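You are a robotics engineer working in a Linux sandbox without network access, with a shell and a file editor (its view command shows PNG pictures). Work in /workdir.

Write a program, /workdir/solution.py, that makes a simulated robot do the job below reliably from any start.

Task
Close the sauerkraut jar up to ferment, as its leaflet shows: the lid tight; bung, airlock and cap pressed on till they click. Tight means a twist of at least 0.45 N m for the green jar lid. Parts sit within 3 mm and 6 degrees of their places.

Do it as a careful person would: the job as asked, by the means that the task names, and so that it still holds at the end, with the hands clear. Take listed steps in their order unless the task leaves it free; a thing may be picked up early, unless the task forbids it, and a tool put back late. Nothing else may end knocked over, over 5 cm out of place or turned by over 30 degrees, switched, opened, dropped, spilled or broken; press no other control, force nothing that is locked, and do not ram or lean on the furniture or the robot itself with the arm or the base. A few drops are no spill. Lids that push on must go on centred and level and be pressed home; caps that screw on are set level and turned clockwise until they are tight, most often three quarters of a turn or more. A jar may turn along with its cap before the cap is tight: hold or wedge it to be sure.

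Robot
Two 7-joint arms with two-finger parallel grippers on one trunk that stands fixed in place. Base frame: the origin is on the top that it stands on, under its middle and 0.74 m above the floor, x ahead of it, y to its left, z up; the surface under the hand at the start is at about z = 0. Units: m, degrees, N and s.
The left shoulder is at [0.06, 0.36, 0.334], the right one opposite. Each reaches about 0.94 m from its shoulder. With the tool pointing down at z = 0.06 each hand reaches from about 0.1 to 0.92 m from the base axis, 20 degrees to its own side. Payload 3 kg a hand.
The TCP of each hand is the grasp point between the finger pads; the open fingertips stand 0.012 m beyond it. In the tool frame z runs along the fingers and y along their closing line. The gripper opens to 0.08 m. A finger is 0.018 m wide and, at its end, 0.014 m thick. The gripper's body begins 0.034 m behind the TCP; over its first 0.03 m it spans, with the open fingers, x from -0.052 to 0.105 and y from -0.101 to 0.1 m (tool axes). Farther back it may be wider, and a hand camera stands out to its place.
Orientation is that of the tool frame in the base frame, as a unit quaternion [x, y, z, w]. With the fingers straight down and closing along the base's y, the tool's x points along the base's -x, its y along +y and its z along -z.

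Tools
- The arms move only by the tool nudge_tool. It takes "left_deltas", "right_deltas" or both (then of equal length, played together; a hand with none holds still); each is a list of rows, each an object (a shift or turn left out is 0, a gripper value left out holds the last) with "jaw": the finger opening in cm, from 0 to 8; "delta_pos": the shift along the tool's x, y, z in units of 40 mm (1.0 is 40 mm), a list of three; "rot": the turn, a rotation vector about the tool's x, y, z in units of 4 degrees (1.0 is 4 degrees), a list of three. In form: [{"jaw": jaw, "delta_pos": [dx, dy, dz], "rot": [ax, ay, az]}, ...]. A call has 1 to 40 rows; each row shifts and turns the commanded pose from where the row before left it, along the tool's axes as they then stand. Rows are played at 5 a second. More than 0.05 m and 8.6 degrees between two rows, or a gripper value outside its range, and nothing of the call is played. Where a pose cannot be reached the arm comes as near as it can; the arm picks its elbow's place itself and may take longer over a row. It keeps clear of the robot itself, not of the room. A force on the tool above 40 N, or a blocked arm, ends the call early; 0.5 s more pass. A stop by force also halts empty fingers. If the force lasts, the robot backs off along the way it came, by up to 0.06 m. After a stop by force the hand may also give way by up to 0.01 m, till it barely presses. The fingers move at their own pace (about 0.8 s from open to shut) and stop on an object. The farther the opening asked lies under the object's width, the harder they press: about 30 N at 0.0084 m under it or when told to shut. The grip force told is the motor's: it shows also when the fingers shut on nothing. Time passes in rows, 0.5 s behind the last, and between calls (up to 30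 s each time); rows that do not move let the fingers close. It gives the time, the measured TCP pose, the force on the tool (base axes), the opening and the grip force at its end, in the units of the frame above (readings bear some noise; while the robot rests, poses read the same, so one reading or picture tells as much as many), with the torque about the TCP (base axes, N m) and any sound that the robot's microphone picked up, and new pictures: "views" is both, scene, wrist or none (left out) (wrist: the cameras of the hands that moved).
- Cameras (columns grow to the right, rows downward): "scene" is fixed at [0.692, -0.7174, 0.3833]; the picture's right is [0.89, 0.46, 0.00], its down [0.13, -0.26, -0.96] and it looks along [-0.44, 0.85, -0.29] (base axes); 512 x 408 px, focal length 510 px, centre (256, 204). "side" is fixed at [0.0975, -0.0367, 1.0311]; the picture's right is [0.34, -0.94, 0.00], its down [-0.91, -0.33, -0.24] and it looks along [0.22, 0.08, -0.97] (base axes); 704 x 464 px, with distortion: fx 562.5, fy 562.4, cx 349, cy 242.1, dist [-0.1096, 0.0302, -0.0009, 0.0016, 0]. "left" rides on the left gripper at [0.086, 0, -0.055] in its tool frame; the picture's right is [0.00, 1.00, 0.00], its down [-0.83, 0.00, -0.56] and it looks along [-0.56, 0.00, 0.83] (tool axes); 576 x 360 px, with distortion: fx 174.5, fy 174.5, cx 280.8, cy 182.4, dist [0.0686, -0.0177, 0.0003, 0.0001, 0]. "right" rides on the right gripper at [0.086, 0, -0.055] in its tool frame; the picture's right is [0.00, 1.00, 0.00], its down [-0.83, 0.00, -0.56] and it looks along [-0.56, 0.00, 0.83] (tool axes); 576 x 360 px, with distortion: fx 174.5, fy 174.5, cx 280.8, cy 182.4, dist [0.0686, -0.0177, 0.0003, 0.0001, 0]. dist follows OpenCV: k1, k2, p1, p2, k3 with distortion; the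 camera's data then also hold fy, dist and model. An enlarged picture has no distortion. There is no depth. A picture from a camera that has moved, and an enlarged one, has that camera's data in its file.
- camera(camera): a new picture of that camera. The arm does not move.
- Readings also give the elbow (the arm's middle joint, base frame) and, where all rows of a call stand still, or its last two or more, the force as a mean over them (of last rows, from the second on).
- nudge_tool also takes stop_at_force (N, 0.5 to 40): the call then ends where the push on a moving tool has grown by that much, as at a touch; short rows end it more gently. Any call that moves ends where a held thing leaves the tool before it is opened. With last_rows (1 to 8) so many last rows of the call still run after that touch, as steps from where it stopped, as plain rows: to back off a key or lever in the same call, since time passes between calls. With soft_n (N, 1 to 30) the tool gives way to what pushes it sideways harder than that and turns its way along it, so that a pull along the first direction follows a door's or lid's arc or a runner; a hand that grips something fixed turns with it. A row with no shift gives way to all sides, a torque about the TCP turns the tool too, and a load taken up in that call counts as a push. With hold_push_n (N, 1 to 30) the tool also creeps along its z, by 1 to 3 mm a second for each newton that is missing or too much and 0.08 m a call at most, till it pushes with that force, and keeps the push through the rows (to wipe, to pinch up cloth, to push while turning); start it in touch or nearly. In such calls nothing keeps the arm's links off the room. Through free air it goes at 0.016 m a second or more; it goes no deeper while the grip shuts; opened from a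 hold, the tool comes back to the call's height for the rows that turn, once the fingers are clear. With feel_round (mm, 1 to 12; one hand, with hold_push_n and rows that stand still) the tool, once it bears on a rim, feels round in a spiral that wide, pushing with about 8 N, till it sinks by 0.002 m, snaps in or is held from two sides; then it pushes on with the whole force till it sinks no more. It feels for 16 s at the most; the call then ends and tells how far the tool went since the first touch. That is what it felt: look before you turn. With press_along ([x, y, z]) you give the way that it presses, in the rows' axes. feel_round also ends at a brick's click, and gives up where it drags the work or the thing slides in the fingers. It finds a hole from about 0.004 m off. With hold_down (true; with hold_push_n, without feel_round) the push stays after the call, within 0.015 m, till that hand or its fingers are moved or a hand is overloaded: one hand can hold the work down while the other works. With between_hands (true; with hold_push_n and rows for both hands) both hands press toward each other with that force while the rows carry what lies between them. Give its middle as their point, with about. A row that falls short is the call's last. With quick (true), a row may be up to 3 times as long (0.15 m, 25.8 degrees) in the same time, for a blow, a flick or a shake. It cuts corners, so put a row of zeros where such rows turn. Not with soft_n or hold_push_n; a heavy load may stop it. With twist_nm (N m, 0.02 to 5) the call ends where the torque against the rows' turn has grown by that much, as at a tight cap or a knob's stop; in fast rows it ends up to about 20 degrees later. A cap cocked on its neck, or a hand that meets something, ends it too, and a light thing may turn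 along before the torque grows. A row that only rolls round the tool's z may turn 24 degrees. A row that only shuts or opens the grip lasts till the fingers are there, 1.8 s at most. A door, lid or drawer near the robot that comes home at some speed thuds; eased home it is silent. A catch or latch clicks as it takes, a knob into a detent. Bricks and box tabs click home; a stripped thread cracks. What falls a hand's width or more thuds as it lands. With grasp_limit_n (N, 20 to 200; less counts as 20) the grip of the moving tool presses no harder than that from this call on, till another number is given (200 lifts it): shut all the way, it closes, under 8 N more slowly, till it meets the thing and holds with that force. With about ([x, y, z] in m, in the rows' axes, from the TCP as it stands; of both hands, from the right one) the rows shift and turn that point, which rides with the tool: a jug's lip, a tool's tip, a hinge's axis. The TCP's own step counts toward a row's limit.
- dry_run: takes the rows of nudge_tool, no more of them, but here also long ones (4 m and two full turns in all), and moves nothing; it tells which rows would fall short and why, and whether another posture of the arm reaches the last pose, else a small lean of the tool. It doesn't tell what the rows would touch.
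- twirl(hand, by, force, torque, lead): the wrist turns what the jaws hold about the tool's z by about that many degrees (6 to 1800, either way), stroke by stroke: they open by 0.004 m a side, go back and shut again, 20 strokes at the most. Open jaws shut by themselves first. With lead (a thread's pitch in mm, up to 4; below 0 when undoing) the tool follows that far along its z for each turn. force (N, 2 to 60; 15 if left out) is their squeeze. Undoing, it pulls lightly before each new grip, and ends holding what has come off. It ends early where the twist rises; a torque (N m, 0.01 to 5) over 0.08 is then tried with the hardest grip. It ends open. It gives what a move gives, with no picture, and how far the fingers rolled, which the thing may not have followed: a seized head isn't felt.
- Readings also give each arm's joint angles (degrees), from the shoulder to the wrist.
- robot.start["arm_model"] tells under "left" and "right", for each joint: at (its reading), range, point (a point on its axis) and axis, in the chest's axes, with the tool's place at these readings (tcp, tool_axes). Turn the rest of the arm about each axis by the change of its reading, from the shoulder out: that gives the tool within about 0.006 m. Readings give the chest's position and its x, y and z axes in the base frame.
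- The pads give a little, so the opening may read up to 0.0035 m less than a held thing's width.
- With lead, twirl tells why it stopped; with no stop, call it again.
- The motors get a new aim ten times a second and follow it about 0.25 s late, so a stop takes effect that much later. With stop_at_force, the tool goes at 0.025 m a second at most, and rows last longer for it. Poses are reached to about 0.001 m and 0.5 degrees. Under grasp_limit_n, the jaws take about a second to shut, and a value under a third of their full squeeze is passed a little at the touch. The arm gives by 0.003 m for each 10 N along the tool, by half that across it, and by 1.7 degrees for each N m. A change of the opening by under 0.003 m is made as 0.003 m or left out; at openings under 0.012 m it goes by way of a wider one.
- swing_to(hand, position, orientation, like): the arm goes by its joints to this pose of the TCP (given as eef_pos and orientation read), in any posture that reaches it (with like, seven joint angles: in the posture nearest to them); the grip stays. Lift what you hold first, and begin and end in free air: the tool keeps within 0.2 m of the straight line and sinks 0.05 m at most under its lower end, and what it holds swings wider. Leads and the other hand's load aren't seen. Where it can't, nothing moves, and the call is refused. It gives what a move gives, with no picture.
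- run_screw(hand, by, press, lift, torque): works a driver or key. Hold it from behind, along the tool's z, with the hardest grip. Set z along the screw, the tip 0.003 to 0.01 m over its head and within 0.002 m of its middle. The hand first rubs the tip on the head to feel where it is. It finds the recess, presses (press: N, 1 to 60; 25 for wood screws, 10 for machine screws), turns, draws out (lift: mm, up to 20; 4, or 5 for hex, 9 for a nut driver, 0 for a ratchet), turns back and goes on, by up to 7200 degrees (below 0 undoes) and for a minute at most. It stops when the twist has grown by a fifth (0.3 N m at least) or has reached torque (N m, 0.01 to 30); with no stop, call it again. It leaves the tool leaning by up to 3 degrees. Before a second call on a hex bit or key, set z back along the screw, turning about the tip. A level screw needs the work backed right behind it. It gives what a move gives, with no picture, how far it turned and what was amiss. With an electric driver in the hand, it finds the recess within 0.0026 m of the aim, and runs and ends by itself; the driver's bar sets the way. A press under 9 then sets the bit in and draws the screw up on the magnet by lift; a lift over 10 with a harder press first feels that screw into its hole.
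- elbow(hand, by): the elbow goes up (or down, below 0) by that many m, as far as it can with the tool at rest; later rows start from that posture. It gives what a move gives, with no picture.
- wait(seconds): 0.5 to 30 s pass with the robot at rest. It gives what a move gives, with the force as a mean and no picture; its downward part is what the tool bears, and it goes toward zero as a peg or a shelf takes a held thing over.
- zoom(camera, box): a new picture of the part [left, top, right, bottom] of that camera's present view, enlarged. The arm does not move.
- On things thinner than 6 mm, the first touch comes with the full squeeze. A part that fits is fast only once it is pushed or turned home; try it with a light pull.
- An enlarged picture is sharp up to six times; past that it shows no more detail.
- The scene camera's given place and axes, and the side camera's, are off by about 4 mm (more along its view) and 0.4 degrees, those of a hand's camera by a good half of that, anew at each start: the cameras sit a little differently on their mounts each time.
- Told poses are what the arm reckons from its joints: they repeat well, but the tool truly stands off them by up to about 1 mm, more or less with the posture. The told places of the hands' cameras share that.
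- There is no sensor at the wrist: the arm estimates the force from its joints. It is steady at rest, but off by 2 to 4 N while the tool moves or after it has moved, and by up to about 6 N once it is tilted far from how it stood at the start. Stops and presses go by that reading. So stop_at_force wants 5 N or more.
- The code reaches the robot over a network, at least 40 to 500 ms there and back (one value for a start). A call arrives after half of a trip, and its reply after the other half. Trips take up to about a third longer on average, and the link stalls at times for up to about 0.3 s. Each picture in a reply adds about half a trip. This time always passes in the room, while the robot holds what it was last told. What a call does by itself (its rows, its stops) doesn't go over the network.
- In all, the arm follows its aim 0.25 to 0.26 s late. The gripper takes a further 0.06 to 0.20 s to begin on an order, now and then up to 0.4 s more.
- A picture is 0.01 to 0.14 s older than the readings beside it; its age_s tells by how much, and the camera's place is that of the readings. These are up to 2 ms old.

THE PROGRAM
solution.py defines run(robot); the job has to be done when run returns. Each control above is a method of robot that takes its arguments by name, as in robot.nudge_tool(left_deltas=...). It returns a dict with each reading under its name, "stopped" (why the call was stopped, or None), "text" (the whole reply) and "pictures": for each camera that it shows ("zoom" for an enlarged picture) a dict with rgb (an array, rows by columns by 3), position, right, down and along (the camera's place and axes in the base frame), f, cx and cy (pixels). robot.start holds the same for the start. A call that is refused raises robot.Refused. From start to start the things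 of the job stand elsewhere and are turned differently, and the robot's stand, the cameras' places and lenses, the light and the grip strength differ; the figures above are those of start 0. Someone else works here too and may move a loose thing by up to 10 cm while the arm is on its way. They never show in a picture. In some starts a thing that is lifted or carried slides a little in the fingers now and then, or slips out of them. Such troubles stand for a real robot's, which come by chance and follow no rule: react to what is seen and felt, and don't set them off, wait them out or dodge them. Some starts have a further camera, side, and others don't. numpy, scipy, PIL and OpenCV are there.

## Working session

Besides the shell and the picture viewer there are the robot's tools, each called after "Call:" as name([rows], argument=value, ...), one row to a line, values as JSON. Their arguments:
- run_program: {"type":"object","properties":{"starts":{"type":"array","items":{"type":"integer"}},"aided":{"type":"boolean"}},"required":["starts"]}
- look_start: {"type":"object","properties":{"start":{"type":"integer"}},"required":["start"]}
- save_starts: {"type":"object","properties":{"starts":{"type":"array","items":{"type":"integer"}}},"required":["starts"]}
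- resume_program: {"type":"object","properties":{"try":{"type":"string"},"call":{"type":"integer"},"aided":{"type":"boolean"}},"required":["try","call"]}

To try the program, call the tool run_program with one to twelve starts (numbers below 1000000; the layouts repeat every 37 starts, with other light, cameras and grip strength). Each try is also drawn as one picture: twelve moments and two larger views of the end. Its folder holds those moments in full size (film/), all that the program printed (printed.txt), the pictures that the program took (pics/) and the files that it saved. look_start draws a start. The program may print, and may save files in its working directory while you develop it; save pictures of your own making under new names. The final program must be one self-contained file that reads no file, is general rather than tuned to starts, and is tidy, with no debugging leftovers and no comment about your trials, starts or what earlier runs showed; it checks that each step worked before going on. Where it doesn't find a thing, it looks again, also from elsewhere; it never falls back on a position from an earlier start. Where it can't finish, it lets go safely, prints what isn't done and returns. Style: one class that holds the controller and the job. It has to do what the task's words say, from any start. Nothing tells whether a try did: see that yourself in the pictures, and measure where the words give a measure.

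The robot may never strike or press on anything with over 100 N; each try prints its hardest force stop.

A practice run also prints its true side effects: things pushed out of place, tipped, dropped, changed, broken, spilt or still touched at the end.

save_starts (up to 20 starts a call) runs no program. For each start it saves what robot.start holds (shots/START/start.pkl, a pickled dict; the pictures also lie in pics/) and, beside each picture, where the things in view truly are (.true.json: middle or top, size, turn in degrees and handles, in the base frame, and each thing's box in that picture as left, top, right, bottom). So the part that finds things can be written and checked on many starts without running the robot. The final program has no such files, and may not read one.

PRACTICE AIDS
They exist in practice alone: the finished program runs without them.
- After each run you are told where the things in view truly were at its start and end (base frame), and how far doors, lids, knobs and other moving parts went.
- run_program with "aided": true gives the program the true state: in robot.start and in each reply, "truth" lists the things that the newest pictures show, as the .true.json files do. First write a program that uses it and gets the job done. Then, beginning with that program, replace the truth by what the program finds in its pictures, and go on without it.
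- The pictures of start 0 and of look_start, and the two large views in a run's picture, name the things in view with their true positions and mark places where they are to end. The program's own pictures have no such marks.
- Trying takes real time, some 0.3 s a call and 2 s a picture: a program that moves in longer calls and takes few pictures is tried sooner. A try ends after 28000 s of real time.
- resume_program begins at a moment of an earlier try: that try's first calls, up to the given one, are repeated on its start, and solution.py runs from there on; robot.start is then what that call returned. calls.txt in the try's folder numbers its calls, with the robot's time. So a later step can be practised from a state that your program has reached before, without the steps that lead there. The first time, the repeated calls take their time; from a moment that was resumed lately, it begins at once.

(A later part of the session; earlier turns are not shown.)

```bash
cd /workdir; cat src/c_shapes.py src/d_see.py
```

```text
# The things. A colour is told against the table's wood, as logarithms of the brightness and of
# red and blue over green.
CELL, RIM = 0.00025, 0.012
WOOD, DARK_WOOD = (0, 0, 0), (-0.43, 0.04, 0.15)
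PAPER, GLARE = (0.32, -0.17, 0.31), (0.8, -0.2, 0.38)
TONES = np.array([[1 / 3, 1 / 3, 1 / 3], [1, -1, 0], [0, -1, 1]])
BOARD = 0.009


def ring(radii, height, count=16):
    """Points on level circles, the circles along the last but one axis."""
    radii, height = np.broadcast_arrays(np.atleast_1d(radii), height)
    return carry(turn(Z, np.arange(count) * 360 / count), np.c_[radii, 0 * radii, height])


def turned(colour, profile, coloured=None):
    """A solid of revolution from its (radius, height) profile, and that of its coloured part."""
    profile, coloured = np.array(profile) / 1000, np.array(coloured or profile) / 1000
    (bore, _), (radius, height) = profile.min(0), profile.max(0)
    mask = np.zeros((int((height + 2 * RIM) / CELL), int((radius + RIM) / CELL)), np.uint8)
    cv2.fillPoly(mask, [np.int32((profile + [0, RIM]) / CELL * 16)], 1, shift=4)
    outside, inside = (cv2.distanceTransform(part, cv2.DIST_L2, 5) for part in (1 - mask, mask))
    hull = ConvexHull(np.vstack([profile, profile * [-1, 1]]) - [0, height / 2])
    rests = [(np.degrees(np.arctan2(abs(across), -along)), -offset)
             for (across, along, offset), ends in zip(hull.equations, hull.points[hull.simplices])
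             if across > -1e-6 and np.linalg.norm(ends[0] - ends[1]) > 0.009]
    rests.sort(key=lambda rest: (1 < rest[0] < 179, rest[0]))
    if radius > height:
        rests.append((np.degrees(np.arcsin(BOARD / radius)), height / 2))
    reach, level = np.hypot(radius, height / 2), height * 0.6
    return SimpleNamespace(
        colour=colour, profile=profile, coloured=coloured, radius=radius, height=height, reach=reach,
        middle=Z * height / 2, table=(outside - inside) * CELL, rests=rests,
        spacing=max((radius - bore) / 5, 0.003), yaws=[0],
        within=ring(bore + (radius - bore) * np.array([0.35, 0.7]), level).reshape(-1, 3),
        around=ring(reach + np.array([0.004, 0.01]), level).reshape(-1, 3))


def block(colour, face, planes, yaws):
    """A convex body: the corners of the face that shows, and its planes (normal, offset)."""
    face, planes = np.array(face) / 1000, np.array(planes, float)
    middle = face.mean(0)
    outline = np.linspace(face, np.roll(face, 1, 0), 6, endpoint=False).reshape(-1, 3) - middle
    return SimpleNamespace(
        colour=colour, face=face, reach=np.linalg.norm(face[0] - middle), middle=middle, table=None,
        normals=unit(planes[:, :3]), offsets=planes[:, 3] / 1000, spacing=0.012, yaws=yaws,
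        within=middle + 0.86 * outline, around=middle + 1.14 * outline)


def board(half):
    return block(DARK_WOOD, [(half, half, 9), (-half, half, 9), (-half, -half, 9), (half, -half, 9)],
                 [(*normal, half) for normal in (X, -X, Y, -Y)] + [(*Z, 9)], np.arange(0, 90, 6))


def distance(shape, points):
    """How far points, given in a shape's frame, lie outside it."""
    if shape.table is None:
        return (points @ shape.normals.T - shape.offsets).max(-1)
    rows, columns = (points[..., 2] + RIM) / CELL, np.hypot(points[..., 0], points[..., 1]) / CELL
    row = np.clip(rows, 0, shape.table.shape[0] - 1)
    column = np.minimum(columns, shape.table.shape[1] - 1)
    near = shape.table[(row + 0.5).astype(int), (column + 0.5).astype(int)]
    return near + np.hypot(rows - row, columns - column) * CELL


SHAPES = {
    'leaflet': block(PAPER, [(-96.5, -210, 3), (-96.5, 210, 3), (55, 210, 265), (55, -210, 265)],
                     [(-262, 0, 151.5, 85), (*X, 97), (*Y, 210), (*-Y, 210), (*Z, 265)],
                     np.arange(-60, 61, 5)),
    'jar': turned((0.05, -0.18, -0.03), [
        (0, 0), (54, 0), (54, 89.4), (46, 98.6), (46, 118), (42, 118), (42, 98.6), (49.6, 89.4),
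        (49.6, 79.5), (0, 79.5)], [(0, 56), (49.6, 56), (49.6, 79.5), (0, 79.5)]),
    'lid': turned((-0.3, -0.52, 0.08), [
        (47.5, 0), (50.4, 0), (50.4, 21.9), (23.6, 21.9), (23.6, 37), (8.8, 37), (8.8, 18), (47.5, 18)]),
    'seal': turned((-0.1, 0.43, -0.19), [
        (37.4, 0), (41.6, 0), (41.6, 7), (45.9, 7), (45.9, 12), (37.4, 12)]),
    'guard': turned((0.52, -0.21, 0.33), [(0, 0), (39, 0), (39, 4), (6, 4), (6, 31), (3.5, 35), (0, 35)]),
    'weight': turned((0, -0.37, 0.5), [(6.9, 0), (34, 0), (34, 11), (13, 11), (13, 28.5), (6.9, 28.5)]),
    'cap': turned((-0.43, 0.7, 0.23), [(18.5, 0), (21, 0), (21, 13), (0, 13), (0, 10), (18.5, 10)]),
    'bell': turned((-0.1, -0.05, -0.59), [(8.5, 0), (10.5, 0), (10.5, 35), (0, 35), (0, 33), (8.5, 33)]),
    'bung': turned((-0.98, -0.15, 0.32), [
        (4.9, 0), (7.2, 0), (8.6, 2.7), (8.6, 13), (12.9, 13), (12.9, 25), (6, 25), (4.9, 23)]),
    'body': turned((0.22, -0.25, 0.4), [
        (0, 0), (3, 0), (4.3, 2), (4.3, 20), (11, 20), (17.9, 24.8), (17.9, 75), (16, 75), (16, 26),
        (0, 26)]),
    'large board': board(125),
    'small board': board(80),
    'stand': turned(WOOD, [(4.8, 0), (20, 0), (20, 24), (4.8, 24)]),
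}


def underside(name, pose):
    """The height of a round thing's lowest point."""
    return carry(pose, ring(*SHAPES[name].profile.T))[..., 2].min()


def step(host, seat, loose, holds, squeeze, press_jaws=None):
    """How a part goes on, in mm.

    seat: the height of its foot over its host's foot when it is home.
    loose: how much higher it stands when the hand has set it on.
    holds: where it can be pinched, as (way off the axis, width, lowest level, highest level).
    press_jaws: for a push fit, the opening with which both fingertips stand on its top."""
    return SimpleNamespace(host=host, seat=seat / 1000, loose=loose / 1000,
                           holds=np.array(holds) / 1000, squeeze=squeeze / 1000,
                           press_jaws=press_jaws and press_jaws / 1000)


STEPS = {
    'guard': step('jar', 80, 0, [(0, 12, 6, 33)], 10),
    'weight': step('guard', 4, 0, [(0, 26, 12, 28.5), (0, 68, 0, 11)], 12),
    'seal': step('jar', 111, 5, [(41.6, 8.5, 0, 12), (-41.6, 8.5, 0, 12)], 10, 72),
    'lid': step('jar', 105, 7.5, [(0, 47.2, 22, 37)], 12),
    'bung': step('lid', 24, 10, [(0, 25.8, 13, 25)], 8, 4),
    'body': step('bung', 5, 8.5, [(0, 35.8, 26, 75)], 4, 20),
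    'bell': step('body', 30, 21, [(0, 21, 0, 35)], 4),
    'cap': step('body', 66, 1.5, [(0, 42, 0, 13)], 4, 12),
}
SPINS = turn(Z, np.arange(0, 360, 15))
BLIND = 0.35
PITCH, THREAD, TIGHT = 0.005, 540, 0.45
LOOKOUTS = [('right', 0.38, -0.15), ('left', 0.34, 0.28), ('right', 0.3, 0.05), ('right', 0.3, -0.42),
            ('left', 0.3, 0.52), ('right', 0.55, -0.38), ('left', 0.55, 0.45), ('left', 0.45, 0)]


def grips_on(name, off_axis, width, low, high):
    """Tool poses, in a part's frame, at which the pads cover enough of a hold; and their costs."""
    shape = SHAPES[name]
    level, side, tilt = grid(np.arange(low - 0.008, high + 0.008, max((high - low) / 14, 0.001)),
                             np.arange(-2, 3) * 0.003, np.arange(-165, 181, 15))
    grips = shift(np.c_[side, off_axis + 0 * side, level]) @ POINTING_DOWN @ turn(Y, tilt)
    line = carry(np.linalg.inv(grips), np.linspace([0, off_axis, low], [0, off_axis, high], 100))
    covered = (np.abs(line[..., ::2] - [0, 0.0035]) < 0.0085).all(-1).mean(1) * (high - low)
    spheres = hand_spheres(width + 0.002)
    free = (distance(shape, carry(grips, spheres[:, :3])) > spheres[:, 3]).all(1)
    good = free & (covered > 0.007)
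    costs = (0.006 / (np.maximum(covered, 0.007) - 0.004) + 80 * np.abs(side)
             + 4 * (tilt % 90 > 0) + 1.5 * (tilt > 20))
    return grips[good], tilt[good], costs[good]


# Pictures.
def project(view, points):
    """Pixels and depths of points."""
    points = local(view.eye, points)
    depth = np.maximum(points[..., 2], 0.005)
    return points[..., :2] / depth[..., None] * view.focal + view.centre, depth


def rays(view, pixels):
    flat = (pixels - view.centre) / view.focal
    return np.insert(flat, 2, 1, -1) @ view.eye[:3, :3].T


def sample(image, pixels):
    """An image's values at a table of pixels; zero outside it."""
    return cv2.remap(image, np.float32(pixels), None, cv2.INTER_LINEAR)


def likeness(view, wood, colour):
    """For each pixel, from -1 to 1: whether it has this colour rather than a background's."""
    def tones_of(rgb):
        logs = np.log((np.minimum(rgb, 255) + 10) / (wood + 10))
        return np.float32(logs @ TONES.T)

    def odds(typical):
        spread = 0.03 + 0.16 * np.abs(typical)
        spread = np.float32([0.2, *np.maximum(spread[1:], 0.7 * spread[1:].max())])
        usual = np.vstack([np.add(typical, np.outer([-0.3, 0, 0.3, 0.55], X)),
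                           np.average([typical, GLARE], 0, (3, 1))])
        shown = tones_of((wood + 10) * np.exp(usual @ np.linalg.inv(TONES).T) - 10)
        return sum((1 + (((tones - tone) / spread) ** 2).sum(-1) / 6) ** -4 for tone in shown) / 2

    tones = tones_of(shrink(view.rgb))
    backgrounds = {WOOD: 1, DARK_WOOD: 1, PAPER: shrink(view.paper)}
    rivals = sum(share * odds(rival) for rival, share in backgrounds.items() if rival != colour)
    like = 2 / (1 + (rivals + 0.04) / odds(colour)) - 1
    return cv2.resize(np.float32(like), view.free.shape[::-1]) * view.free


def shrink(image):
    return cv2.resize(image, None, fx=0.5, fy=0.5, interpolation=cv2.INTER_AREA)


def silhouette(view, shape, pose):
    """The pixels that a thing's colour covers."""
    if shape.table is None:
        patches = [project(view, carry(pose, shape.face))[0]]
    else:
        mesh = project(view, carry(pose, ring(*shape.coloured.T, 20)))[0]
        patches = np.stack([np.roll(mesh, corner, (0, 1))
                            for corner in ((0, 0), (0, 1), (1, 1), (1, 0))], 2).reshape(-1, 4, 2)
    mask = np.zeros(view.free.shape, np.uint8)
    for patch in np.int32(np.clip(patches, -9999, 9999)):
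        cv2.fillConvexPoly(mask, patch, 1)
    return np.float32(mask)


def slide(view, clues, marks, middle, reach):
    """How far to shift a thing, on its level, so that its marks lie best on a picture's clues."""
    pixel, depth = project(view, middle)
    pad = int(min(reach * view.focal / depth, 160) / 2) + 1
    sums = cv2.matchTemplate(np.pad(clues, ((pad, pad), (pad, pad), (0, 0))), marks, cv2.TM_CCORR)
    ray = rays(view, pixel + 2 * (np.array(cv2.minMaxLoc(sums)[3]) - pad))
    eye = view.eye[:3, 3]
    return sums.max(), shift(eye + ray * (middle - eye)[2] / min(ray[2], -0.05) - middle)


def edge_field(rgb):
    """Strength and direction of the colour edges, as a vector at twice the normal's angle."""
    smooth = cv2.GaussianBlur(rgb, (0, 0), 1.1)
    level = cv2.GaussianBlur(rgb.mean(-1), (0, 0), 6)[..., None] + 30
    gx, gy = (cv2.Sobel(smooth, -1, *order) / 8 / level for order in ((1, 0), (0, 1)))
    field = np.dstack([(gx * gx - gy * gy).sum(-1), 2 * (gx * gy).sum(-1)])
    return cv2.GaussianBlur(field, (0, 0), 0.8) / 0.015 ** 2


def edge_normals(view, points, tangents):
    """Pixels, depths and normals of edge points, and the normals at twice their angle."""
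    pixels, depth = project(view, points)
    nx, ny = (unit(project(view, points + 1e-4 * tangents)[0] - pixels) @ [[0, 1], [-1, 0]]).T
    return pixels, depth, np.c_[nx, ny], np.c_[nx * nx - ny * ny, 2 * nx * ny]


def nearest_edges(view, points, tangents, reach):
    """For points on a model's edges: the picture's edge within reach pixels across each.

    Gives the way in space in which each point is seen to be off, by how much in metres and in
    pixels, and how clear that edge is."""
    pixels, depth, normals, doubled = edge_normals(view, points, tangents)
    steps = np.arange(-reach - 1, reach + 2)
    field = sample(view.field, pixels[:, None] + steps[:, None] * normals[:, None])
    strength = np.sqrt(np.maximum((field * doubled[:, None]).sum(-1), 0))
    before, here, after = strength[:, :-2], strength[:, 1:-1], strength[:, 2:]
    clear = ((here >= before) & (here > after)) * here / (here + 1)
    best = np.arange(len(points)), (clear * np.exp(-(steps[1:-1] / reach) ** 2)).argmax(1)
    between = (after - before)[best] / np.maximum(2 * (2 * here - before - after)[best], 1e-6)
    offsets = steps[1:-1][best[1]] + np.clip(between, -0.5, 0.5)
    lean = -(normals * (pixels - view.centre)).sum(1) / view.focal
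    ways = np.c_[normals, lean] @ view.eye[:3, :3].T
    return ways, offsets * depth / view.focal, offsets, clear[best]


def wire_edges(segments, count=20):
    """Points and tangents along straight edges."""
    points = np.linspace(segments[:, 0], segments[:, 1], count + 2, axis=1)[:, 1:-1]
    return points.reshape(-1, 3), np.repeat(unit(segments[:, 1] - segments[:, 0]), count, 0)


def round_edges(shape, eye):
    """Points and tangents on the rims and flanks of a solid that are seen from eye."""
    spacing = max(shape.radius, shape.height / 2) / 12
    points, tangents = [], []
    for (r, z), (next_r, next_z) in zip(shape.profile, np.roll(shape.profile, -1, 0)):
        around = np.linspace(0, 2 * np.pi, int(2 * np.pi * r / spacing), endpoint=False)
        points.append(np.c_[r * np.cos(around), r * np.sin(around), z + 0 * around])
        tangents.append(np.c_[-np.sin(around), np.cos(around), 0 * around])
        if next_z > z:
            graze = (r + (next_r - r) / (next_z - z) * (eye[2] - z)) / (np.hypot(*eye[:2]) + 1e-9)
            for side in (1, -1) if abs(graze) < 1 else ():
                around = np.arctan2(eye[1], eye[0]) + side * np.arccos(graze)
                ends = np.outer([r, next_r], [np.cos(around), np.sin(around), 0])
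                ends[:, 2] = z, next_z
                flank = wire_edges(ends[None], int(np.hypot(next_r - r, next_z - z) / spacing))
                points.append(flank[0])
                tangents.append(flank[1])
    points, tangents = np.vstack(points), np.vstack(tangents)
    steps = np.linspace(0.15, 1, 45) ** 2 * np.hypot(2 * shape.radius, shape.height)
    sights = points[:, None] + steps[:, None] * unit(eye - points)[:, None]
    seen = distance(shape, sights).min(1) > -1.2 * CELL
    return points[seen], tangents[seen]


def pad_edges(opening):
    """The edges of the dark finger pads that a hand's own camera sees."""
    corners = np.array(PAD) / 1000 + opening / 2 * Y
    one = corners[[[0, 1], [1, 2], [0, 3], [1, 4], [2, 5]]]
    return wire_edges(np.vstack([one, one * [1, -1, 1]]), 12)


def fit_edges(view, edges, guess, middle, slack, reaches, axes=np.eye(3)):
    """Moves a model from its guessed pose till its edges lie on the picture's.

    edges(pose) gives the points and tangents that show. slack tells how far the model's middle
    may be off along the axes, and how far it may be turned about them. Gives the pose, and how
    well the picture bears out each point."""
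    pose, frame = guess, np.kron(np.eye(2), axes.T)
    stiffness = frame.T @ np.diag(np.r_[slack[:3], np.radians(slack[3:])] ** -2.0) @ frame
    for reach in reaches:
        points, tangents = edges(pose)
        if len(points) < 12:
            return pose, np.zeros(1)
        for _ in range(3):
            pivot = carry(pose, middle[None])[0]
            strayed = np.r_[pivot - carry(guess, middle[None])[0],
                            np.radians(turn_of(pose @ np.linalg.inv(guess)))]
            ways, misses, offsets, clear = nearest_edges(view, points, tangents, reach)
            rows = np.c_[ways, np.cross(points - pivot, ways)]
            pixel = np.linalg.norm(pivot - view.eye[:3, 3]) / view.focal
            step = np.zeros(6)
            for _ in range(3):
                left = (misses - rows @ step) / pixel / max(reach / 2.5, 0.8)
                weights = clear / (1 + left ** 2) ** 2 * 60 / len(points) / (pixel ** 2 + 1e-4 ** 2)
                step = np.linalg.solve(rows.T * weights @ rows + stiffness,
                                       rows.T * weights @ misses - stiffness @ strayed)
            move = (shift(pivot + step[:3]) @ turn(unit(step[3:]), np.degrees(np.linalg.norm(step[3:])))
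                    @ shift(-pivot))
            pose, points, tangents = move @ pose, carry(move, points), tangents @ move[:3, :3].T
    offsets, clear = nearest_edges(view, points, tangents, 2)[2:]
    return pose, np.minimum(clear * 2, 1) * np.exp(-(offsets / 2) ** 2)
```

```bash
cd /workdir; cat src/e_move.py
```

```text
class Fermenter:
    """The controller and the job."""

    class Trouble(Exception):
        """A step did not work."""

    def __init__(self, robot):
        self.robot = robot
        self.reading = robot.start
        self.lens = dict(robot.start['pictures'])
        self.camera = {hand: CAMERA for hand in HANDS}
        self.wood = {}
        self.poses = {}
        self.stack = []
        self.load = None
        self.hand = None
        self.shunned = {hand: [] for hand in HANDS}
        self.unseen_height = 0.27
        self.settled = True
        self.clicked = False
        self.thread_left = THREAD
        self.random = np.random.default_rng(0)

    # ----- Readings and plain moves -----

    def call(self, control, **arguments):
        self.reading = getattr(self.robot, control)(**arguments)
        self.settled = control == 'wait'
        self.clicked |= any(sound in self.reading['text'] for sound in ('snap', 'click'))
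        if self.load and not self.holds(self.load.hand, self.load.width):
            self.lose_load()
        return self.reading

    def holds(self, hand, width):
        """Whether the fingers press on something of about this width."""
        return (-0.01 < self.opening(hand) - width < 0.003 and self.opening(hand) > 0.003
                and self.reading[f'{hand}_grip_force'] > 3)

    def lose_load(self):
        """Notes that the load has fallen: onto its seat if it hung over it, else onto the table."""
        name, pose = self.load.name, self.placed()[self.load.name]
        if self.off_seat(name)[0] < 0.01:
            self.poses[name] = self.seat(name, STEPS[name].loose)
            self.stack.append(name)
        else:
            self.poses[name] = shift(Z * (BOARD / 2 - underside(name, pose))) @ pose
        self.load = None
        raise self.Trouble(f'the {name} has slipped out of the fingers')

    def tool(self, hand):
        pose = shift(self.reading[f'{hand}_eef_pos'])
        pose[:3, :3] = Rotation.from_quat(self.reading[f'{hand}_orientation']).as_matrix()
        return pose

    def joints(self, hand):
        return np.array(self.reading[f'{hand}_joint angles'])

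    def opening(self, hand):
        return self.reading[f'{hand}_opening']

    def force(self, hand):
        return np.array(self.reading[f'{hand}_ft_force'])

    def twist(self, hand):
        return self.reading[f'{hand}_torque'][2]

    def play(self, hand, rows, **options):
        """Plays rows till their end or a stop; tells whether they were stopped."""
        for first in range(0, len(rows), 40):
            if self.call('nudge_tool', **{f'{hand}_deltas': rows[first:first + 40]},
                         **options)['stopped']:
                return True
        return False

    def rows_to(self, hand, target, step):
        way = np.linalg.inv(self.tool(hand)) @ target
        offset, rotation = way[:3, 3], turn_of(way)
        count = int(max(np.linalg.norm(offset) / step, np.linalg.norm(rotation) / 6)) + 1
        turns = Rotation.from_rotvec(np.outer(np.arange(count), rotation / count), degrees=True)
        return [{'delta_pos': (part / count / 0.04).tolist(), 'rot': (rotation / count / 4).tolist()}
                for part in turns.inv().apply(offset)]

    def glide(self, hand, target, step=0.015, **options):
        """Moves the tool along a straight line; tells whether it was stopped."""
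        return self.play(hand, self.rows_to(hand, target, step), **options)

    def set_jaws(self, hand, opening):
        self.play(hand, [{'jaw': float(np.clip(opening * 100, 0, 8))}])

    def lift(self, hand, height):
        self.glide(hand, shift(Z * height) @ self.tool(hand))

    def lean_on(self, hand, newtons, roll=0):
        """One small step toward a push of so many newtons straight down; tells if it was stopped.

        The arm sags outward under the load, which would tip the jar. So the step leans toward
        the shoulder, and gives way to what pushes it sideways."""
        force, tool = self.force(hand), self.tool(hand)
        inward = unit((SHOULDER[hand] - tool[:3, 3]) * [1, 1, 0])
        depth = np.clip((newtons - force[2]) * 0.00015, -0.003, 0.0025)
        step = (depth * (0.2 * inward - Z) + force * [1, 1, 0] * 0.00006) @ tool[:3, :3]
        return self.play(hand, [{'delta_pos': (step / 0.08).tolist(), 'rot': [0, 0, roll / 8]}] * 2)

    def bear_on(self, hand, newtons):
        """Pushes down in small steps till the push is that hard, or something clicks home."""
        for _ in range(20):
            if self.clicked or self.force(hand)[2] > newtons - 2 or self.lean_on(hand, newtons):
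                return

    # ----- Room to move in -----

    def gap(self, points, skip=()):
        """How far points are from the table and the things on it."""
        gap = points[..., 2] - self.unseen_height
        low = points[..., 2] < 0.4
        nearest, points = gap[low], points[low]
        for name, pose in self.poses.items():
            if name not in skip:
                nearest = np.minimum(nearest, distance(SHAPES[name], local(pose, points)))
        gap[low] = nearest
        return gap

    def hand_room(self, tools, opening, skip=()):
        spheres = hand_spheres(opening)
        return (self.gap(carry(tools, spheres[:, :3]), skip) - spheres[:, 3]).min(-1)

    def arm_room(self, hand, frames, other_joints=None, leeway=0):
        """How far an arm keeps from the things and from the robot itself.

        A swing has to keep well away from the arm's own column; straight moves have some leeway."""
        def between(middles, radii, spheres):
            gaps = cdist(middles.reshape(-1, 3), spheres[:, :3]) - spheres[:, 3]
            return (gaps.min(1).reshape(len(middles), -1) - radii).min(1)

        middles, radii = arm_spheres(frames)
        other = OTHER[hand]
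        other_frames = arm_frames(other, self.joints(other) if other_joints is None else other_joints)
        other_middles, other_radii = arm_spheres(other_frames)
        fingers = hand_spheres(self.opening(other))[:-len(PALM)]
        others = np.vstack([MAST, COLUMN + [*SHOULDER[other], 0]]
                           + [np.c_[points, other_radii] for points in other_middles]
                           + [np.c_[carry(tool, fingers[:, :3]), fingers[:, 3]]
                              for tool in other_frames[:, 7]])
        limbs = slice(3, -len(PALM))
        shoulder = np.linalg.norm(carry(frames[:, 1], BULGES)[:, :, None] - middles[:, None, 7:], axis=-1)
        return np.min([
            (self.gap(middles[:, limbs]) - radii[limbs]).min(1),
            between(middles, radii, others),
            between(middles[:, 3:], radii[3:], COLUMN + [*SHOULDER[hand], -leeway]),
            (shoulder - BULGE_RADIUS + leeway - radii[7:]).min((1, 2))], 0)

    def travel_room(self, hand, joints):
        frames = arm_frames(hand, joints)
        room = np.min([self.arm_room(hand, frames), frames[:, 7, 2, 3] - 0.06,
                       self.hand_room(frames[:, 7], self.opening(hand))], 0)
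        if self.load and self.load.hand == hand:
            rings = ring(*SHAPES[self.load.name].profile.T)
            points = carry(frames[:, 7] @ self.load.pose, rings.reshape(-1, 3))
            room = np.minimum(room, self.gap(points).min(-1))
        return room

    def best_posture(self, hand, tracks, costs, other_joints=None):
        """The cheapest of the tracks of tool poses that the arm can follow, clear of everything.

        Gives its cost, its index and the posture at its first pose."""
        index = np.flatnonzero(np.isfinite(costs))
        last_joint = np.arange(JOINT_LOW[6] + 9, JOINT_HIGH[6] - 6, 6.0)
        first = arm_postures(hand, tracks[index, :1], last_joint).reshape(-1, 7)
        index = np.repeat(index, 4 * len(last_joint))
        costs = costs[index] + np.nan_to_num(np.abs(first - self.joints(hand)).max(1)) / 150
        costs += sum(3 * (np.abs(first - joints).max(1) < 25) for joints in self.shunned[hand])
        ranks = costs + strain(first)
        order = np.argsort(ranks)[:np.isfinite(ranks).sum()]
        for begin in range(0, min(len(order), 1500), 150):
            tried = order[begin:begin + 150]
            joints, worst = first[tried], 0
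            for tools, leeway in zip(np.swapaxes(tracks[index[tried]], 0, 1), (0, 0.03)):
                joints, miss = follow(hand, joints, tools)
                room = self.arm_room(hand, arm_frames(hand, joints), other_joints, leeway)
                here = (strain(joints) + (np.abs(joints - first[tried]).max(1) / 60) ** 2
                        + 0.008 / (np.abs(room) + 0.004))
                worst = np.maximum(worst, np.where((room > 0) & (miss < 0.001), here, np.inf))
            totals = costs[tried] + worst
            if np.isfinite(totals).any():
                best = tried[totals.argmin()]
                return totals.min(), index[best], first[best]
        raise self.Trouble(f'the {hand} arm has no posture for this')

    def route(self, hand, goal):
        """Postures between which the arm can swing clear of everything, the goal last."""
        def spare(postures):
            margins = at_ends + 0.0002 * cdist(postures, [start, goal])
            return self.travel_room(hand, postures) - np.minimum(margins.min(1), 0.012)

        start = self.joints(hand)
        at_ends = self.travel_room(hand, np.array([start, goal])) - 0.003
        stops = np.linspace(start, goal, 5)
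        tools = shift(np.outer([0.04, 0.1, 0.2], Z))[:, None] @ arm_frames(hand, stops)[:, 7]
        raised = arm_postures(hand, tools, stops[:, 6])
        raised = raised[np.abs(raised - stops[:, None]).max(-1) < 70]
        for spread in (8, 20, 40):
            loose = np.repeat(np.vstack([stops, raised]), 3, 0)
            nodes = np.vstack([raised, loose + self.random.normal(0, spread, loose.shape)])
            nodes = nodes[((nodes > JOINT_LOW + 4) & (nodes < JOINT_HIGH - 8)).all(1)]
            nodes = np.vstack([start, goal, nodes[spare(nodes) > 0.01]])
            lengths, free = cdist(nodes, nodes) + 30, set()
            for _ in range(150):
                before = dijkstra(lengths, indices=0, return_predecessors=True)[1]
                if before[1] < 0:
                    break
                path = [1]
                while path[0]:
                    path.insert(0, before[path[0]])
                for leg in sorted(set(zip(path, path[1:])) - free):
                    ends = nodes[list(leg)]
                    steps = np.linspace(*ends, int(np.ptp(ends, axis=0).max() / 2) + 2)
                    if spare(steps).min() < 0:
                        lengths[leg] = lengths[leg[::-1]] = 0
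                        break
                    free.add(leg)
                else:
                    return nodes[path[1:]]
        self.shunned[hand].append(goal)
        raise self.Trouble(f'the {hand} arm has no free way')

    def swing(self, hand, goal):
        """Goes to a posture by the joints, in shorter legs where a long one is refused."""
        stops, stride = list(self.route(hand, goal)), 70
        for _ in range(60):
            way = stops[0] - self.joints(hand)
            legs = int(np.abs(way).max() / stride) + 1
            joints = self.joints(hand) + way / legs
            tool = arm_frames(hand, joints)[0, 7]
            try:
                self.call('swing_to', hand=hand, position=tool[:3, 3].tolist(),
                          orientation=Rotation.from_matrix(tool[:3, :3]).as_quat().tolist(),
                          like=joints.tolist())
            except self.robot.Refused:
                stride = np.abs(way / legs).max() / 2.2
                if stride < 4:
                    break
                continue
            if self.reading['stopped']:
                raise self.Trouble(self.reading['stopped'])
            stops = stops[legs == 1:]
            if not stops:
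                return
        self.shunned[hand].append(goal)
        raise self.Trouble(f'the {hand} arm does not swing there')

    def park(self, hand):
        if np.abs(self.joints(hand) - PARKED).max() > 10:
            self.swing(hand, PARKED)

    # ----- Pictures -----

    def eye(self, hand):
        return self.tool(hand) @ self.camera[hand]

    def picture(self, hand, middle, radius):
        """An enlarged picture of what lies within radius of a point."""
        if not self.settled:
            self.call('wait', seconds=0.5)
        lens, eye = self.lens[hand], self.eye(hand)
        size = np.array(lens['rgb'].shape[1::-1])
        points = local(eye, middle) + radius * np.array([X, -X, Y, -Y, Z, -Z])
        rays = np.clip(points[:, :2] / np.maximum(points[:, 2:], 0.01), -1.5, 1.5)
        bend = np.polyval([*lens['dist'][1::-1], 1], np.minimum((rays ** 2).sum(1), 2))
        pixels = np.clip(lens['f'] * rays * bend[:, None] + [lens['cx'], lens['cy']], 0, size)
        half = size / 2 * np.clip((np.ptp(pixels, axis=0) / size).max(), 1 / 6, 1)
        centre = np.clip((pixels.min(0) + pixels.max(0)) / 2, half, size - half)
        box = [int(round(value)) for value in (*(centre - half), *(centre + half))]
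        shot = self.robot.zoom(camera=hand, box=box)['pictures']['zoom']
        return self.view(hand, shot)

    def stand_back(self, hand, middle, span, heights, headings, slants=(5, 22, 38), skip=()):
        """Brings a camera to where it has a free view of a point from about this far."""
        heading, height, slant, far = grid(headings, heights, slants, (1, 1.3))
        sights = shift(middle) @ turn(Z, heading) @ turn(Y, height - 90) @ shift(np.outer(far * span, Z))
        tools = sights @ POINTING_DOWN @ turn(Y, slant) @ shift(-CAMERA[:3, 3])
        line = middle + np.linspace(0.1, 0.8, 12)[:, None] * (sights[:, None, :3, 3] - middle)
        hidden = np.clip(1 - self.gap(line, skip).min(1) / 0.02, 0, 3)
        costs = np.where(self.hand_room(tools, self.opening(hand)) > 0.02, 2 * hidden + 3 * far, np.inf)
        self.park(OTHER[hand])
        self.swing(hand, self.best_posture(hand, tools[:, None], costs)[2])
```

```bash
cd /workdir; cat src/f_find.py
```

```text
    def view(self, hand, shot):
        rgb = np.float32(shot['rgb'])
        view = SimpleNamespace(hand=hand, eye=self.eye(hand), focal=shot['f'], rgb=rgb,
                               centre=np.array([shot['cx'], shot['cy']]), field=edge_field(rgb),
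                               free=np.ones(rgb.shape[:2], np.float32))
        view.paper = np.zeros_like(view.free)
        if 'leaflet' in self.poses:
            view.paper = silhouette(view, SHAPES['leaflet'], self.poses['leaflet'])
        view.free[:3] = view.free[-3:] = view.free[:, :3] = view.free[:, -3:] = 0
        for box in BLINDS:
            corners = np.transpose(grid(*box)) / 1000 + self.opening(hand) / 2 * Y
            for side in (1, -1):
                pixels = project(view, carry(self.tool(hand), corners * [1, side, 1]))[0]
                cv2.fillConvexPoly(view.free, cv2.convexHull(np.int32(pixels)), 0)
        return view

    def edges(self, view, name, pose):
        """The points and tangents of a thing's edges that would show at that pose."""
        shape, eye = SHAPES[name], view.eye[:3, 3]
        if shape.table is None:
            points, tangents = wire_edges(np.stack([shape.face, np.roll(shape.face, 1, 0)], 1), 40)
        else:
            points, tangents = round_edges(shape, local(pose, eye))
        points, tangents = carry(pose, points), tangents @ pose[:3, :3].T
        sights = points[:, None] + np.arange(0.004, 0.16, 0.004)[:, None] * unit(eye - points)[:, None]
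        seen = sample(view.free, project(view, points)[0][None])[0] > 0.99
        for other, place in self.placed().items():
            if other != name and seen.any() and SHAPES[other].table is not None:
                seen[seen] = distance(SHAPES[other], local(place, sights[seen])).min(1) > -0.0005
        return points[seen], tangents[seen]

    def placed(self):
        """The poses of all things, the one in the hand included."""
        if not self.load:
            return self.poses
        return {**self.poses, self.load.name: self.tool(self.load.hand) @ self.load.pose}

    # ----- Finding things -----

    def likely_places(self, view, name, middle, radius, level):
        """Upright poses around a point at which the picture shows a thing's colour and size."""
        shape = SHAPES[name]
        x, y, yaw = grid(*[np.arange(-radius, radius, shape.spacing)] * 2, shape.yaws)
        near = np.hypot(x, y) < radius
        poses = shift(np.c_[x + middle[0], y + middle[1], 0 * x + level][near]) @ turn(Z, yaw[near])
        like, scores = likeness(view, self.wood[view.hand], shape.colour), 0
        for points, sign in ((shape.within, 1), (shape.around, -1)):
            pixels = np.clip(project(view, carry(poses, points))[0], 0, np.array(like.shape[::-1]) - 1)
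            values = np.where(view.free > 0, like, -0.6)[tuple(pixels.astype(int).T[::-1])]
            scores = scores + sign * values.mean(0) / 2
        middles = carry(poses, shape.middle[None])[:, 0]
        probes = middles * [1, 1, 0] + Z * (level + BOARD * (0.5 if 'board' in name else 1.2))
        for other, place in self.poses.items():
            if other != name and other not in self.stack:
                scores[distance(SHAPES[other], local(place, probes)) < -0.002] = -1
        for _ in range(4):
            best = scores.argmax()
            if scores[best] < 0.25:
                break
            yield poses[best]
            scores[np.linalg.norm(middles - middles[best], axis=1) < shape.reach] = -1

    def resting_poses(self, name, middle, level, spacing=15):
        """The ways in which a thing can lie on that level."""
        shape = SHAPES[name]
        return [shift([*middle[:2], level + height]) @ turn(Z, heading) @ turn(Y, tilt)
                @ shift(-shape.middle) for tilt, height in shape.rests
                for heading in np.arange(0, 360, spacing / max(np.sin(np.radians(tilt)), 0.01))]

    def best_matches(self, view, name, guesses, like, area):
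        """The first few and the most telling of the guesses, each shifted to where it fits best."""
        shape, matches = SHAPES[name], []
        lines = view.field / (np.linalg.norm(view.field, axis=-1, keepdims=True) + 1)
        clues = shrink(np.dstack([like, lines * view.free[..., None]]))
        for guess in guesses:
            pixels, _, _, doubled = edge_normals(view, *self.edges(view, name, guess))
            marks = np.dstack([silhouette(view, shape, guess) / area, np.zeros_like(lines)])
            marks[pixels[:, 1].astype(int), pixels[:, 0].astype(int), 1:] = doubled / 130
            score, move = slide(view, clues, shrink(marks), carry(guess, shape.middle[None])[0],
                                0.015 + shape.reach / 10)
            matches.append((score, move @ guess))
        ranked = sorted(matches[3:], key=lambda match: -match[0])
        return [pose for _, pose in matches[:3] + ranked[:6]]

    def best_fit(self, view, name, guesses, slack):
        """The pose that explains the picture best, with how well its edges and its colour show.

        slack is in mm and degrees, along the base's axes, or the tool's for a thing in the hand."""
        shape, slack = SHAPES[name], np.array(slack) / [1000, 1000, 1000, 1, 1, 1]
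        like = likeness(view, self.wood[view.hand], shape.colour)
        held = bool(self.load) and self.load.name == name
        axes = self.tool(view.hand)[:3, :3] if held else np.eye(3)
        area = max(silhouette(view, shape, guesses[0]).sum(), 50)
        if not held:
            guesses = [guesses[0]] + self.best_matches(view, name, guesses, like, area)
        widest, fits = int(np.clip(np.sqrt(area) / 12, 5, 14)), []
        for start in guesses:
            pose, support = fit_edges(view, lambda pose: self.edges(view, name, pose), start,
                                      shape.middle, slack, (widest, widest // 2 + 1, 3), axes)
            mask = silhouette(view, shape, pose) * view.free
            cover = (like * mask).sum()
            fits.append((cover / area + (support - 0.4).sum() / 100, support.mean(),
                         cover / max(mask.sum(), 50), pose))
        _, support, fill, pose = max(fits, key=lambda fit: fit[0])
        return pose, support, 0.6 if held or name in self.stack else fill

    def look_at(self, hand, name, guesses, slack):
        """A thing's pose from an enlarged picture of it; None if it is not near these guesses."""
        shape = SHAPES[name]
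        view = self.picture(hand, carry(guesses[0], shape.middle[None])[0], shape.reach + 0.012)
        pose, support, fill = self.best_fit(view, name, guesses, slack)
        return pose if support + fill / 5 > 0.72 else None

    def calibrate(self, hand):
        """Finds where the camera truly sits by its view of the fingers."""
        tool, (points, tangents) = self.tool(hand), pad_edges(self.opening(hand))
        view = self.picture(hand, tool[:3, 3], 0.058)
        pose, support = max(
            (fit_edges(view, lambda pose: (carry(pose, points), tangents @ pose[:3, :3].T), guess,
                       np.zeros(3), [0.02] * 3 + [0.01] * 3, (14, 7, 3))
             for guess in tool @ shift(np.transpose(grid(*[[-0.003, 0, 0.003]] * 3)))),
            key=lambda fit: fit[1].mean())
        if support.mean() < 0.65:
            raise self.Trouble(f'the {hand} camera does not show the fingers')
        self.camera[hand] = shift(-local(tool, pose[:3, 3])) @ self.camera[hand]

    def overview(self, hand, spot):
        """A wide picture from high over a spot."""
        self.stand_back(hand, spot, 0.5, (80,), (-20, 0, 20), (20,))
        if hand not in self.wood:
            self.calibrate(hand)
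        view = self.picture(hand, spot + 0.06 * X, 0.36)
        if hand not in self.wood:
            table = np.transpose(grid(np.arange(0.14, 0.5, 0.01), np.arange(-0.5, 0.6, 0.01), [0]))
            pixels = project(view, table)[0][None]
            self.wood[hand] = np.median(sample(view.rgb, pixels)[sample(view.free, pixels) > 0.99], 0)
        return view

    def search_areas(self, name, spot):
        """Where a thing may be in a wide picture of a spot: middles, radii and levels."""
        if name == 'stand':
            return [(pose[:3, 3], 0.075, BOARD) for other, pose in self.poses.items()
                    if other == 'small board']
        if name in self.stack:
            return [(spot, 0.3, self.poses[name][2, 3])]
        areas = [(spot, 0.42 if name == 'leaflet' else 0.3, 0)]
        if 'lid' in self.stack:
            areas.append((self.poses['lid'][:3, 3], 0.05, self.poses['lid'][2, 3] + 0.022))
        return areas

    def search(self, view, name, spot):
        """Tries the likely places of a thing in a wide picture; gives its pose or None."""
        loose = name in STEPS and name not in self.stack
        slack = (8, 8, 5, 10, 10, 10) if loose else (20, 20, 1, 0.2, 0.2, 5)
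        for middle, radius, level in self.search_areas(name, spot):
            for place in self.likely_places(view, name, middle, radius, level):
                lying = loose and self.resting_poses(name, place[:3, 3], level + BOARD / 2)
                pose = self.look_at(view.hand, name, lying or [place], slack)
                if pose is not None:
                    return pose
        return None

    def survey(self):
        """Looks from one lookout after another till every thing is found."""
        for hand, *spot in LOOKOUTS:
            spot = np.array([*spot, 0])
            try:
                view = self.overview(hand, spot)
            except self.Trouble:
                continue
            for name in SHAPES:
                if name not in self.poses:
                    pose = self.search(view, name, spot)
                    if pose is not None:
                        self.poses[name] = pose
            if len(self.poses) == len(SHAPES) and len(self.wood) == 2:
                break
        missing = [name for name in ('leaflet', 'jar', *STEPS) if name not in self.poses]
        if missing:
            raise self.Trouble('not found: ' + ', '.join(missing))
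        self.stack, self.unseen_height = ['jar'], 0

    def find_again(self, name):
        """Looks for a thing that is not where it was, first from over its last place."""
        last = self.poses[name][:3, 3] * [1, 1, 0]
        spots = sorted((np.array([*spot, 0]) for _, *spot in LOOKOUTS),
                       key=lambda spot: np.linalg.norm(spot - last))
        for spot in [last] + spots:
            hand = self.load.hand if self.load else self.nearest_hands(spot)[0]
            try:
                pose = self.search(self.overview(hand, spot), name, spot)
            except self.Trouble:
                continue
            if pose is not None:
                return self.note(name, pose)
        raise self.Trouble(f'the {name} is nowhere to be seen')

    def note(self, name, pose):
        """Takes a thing's new pose; the jar and all that is on it shift together."""
        if name in self.stack:
            middle = SHAPES[name].middle[None]
            move = shift((carry(pose, middle) - carry(self.poses[name], middle))[0])
            self.poses.update({other: move @ self.poses[other] for other in self.stack})
        self.poses[name] = pose

    def nearest_hands(self, point):
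        return sorted(HANDS, key=lambda hand: np.linalg.norm(point - SHOULDER[hand]))

    def inspect(self, name):
        """Takes a close, slanting look at a loose part, along its axis if it lies."""
        shape = SHAPES[name]
        for _ in range(3):
            pose = self.poses[name]
            middle = carry(pose, shape.middle[None])[0]
            headings = np.arange(0, 360, 20)
            if abs(pose[2, 2]) < 0.7:
                headings = np.degrees(np.arctan2(pose[1, 2], pose[0, 2])) + np.add.outer(
                    [0, 180], [-40, -20, 0, 20, 40]).ravel()
            hand = self.nearest_hands(middle)[0]
            self.stand_back(hand, middle, 0.17 + shape.radius, (50, 62), headings, skip=(name,))
            guesses = [pose] + self.resting_poses(name, middle, underside(name, pose))
            pose = self.look_at(hand, name, guesses, (6, 6, 6, 12, 12, 12))
            if pose is not None:
                return self.note(name, pose)
            self.shunned[hand].append(self.joints(hand))
            self.find_again(name)
        raise self.Trouble(f'the {name} cannot be made out')
```

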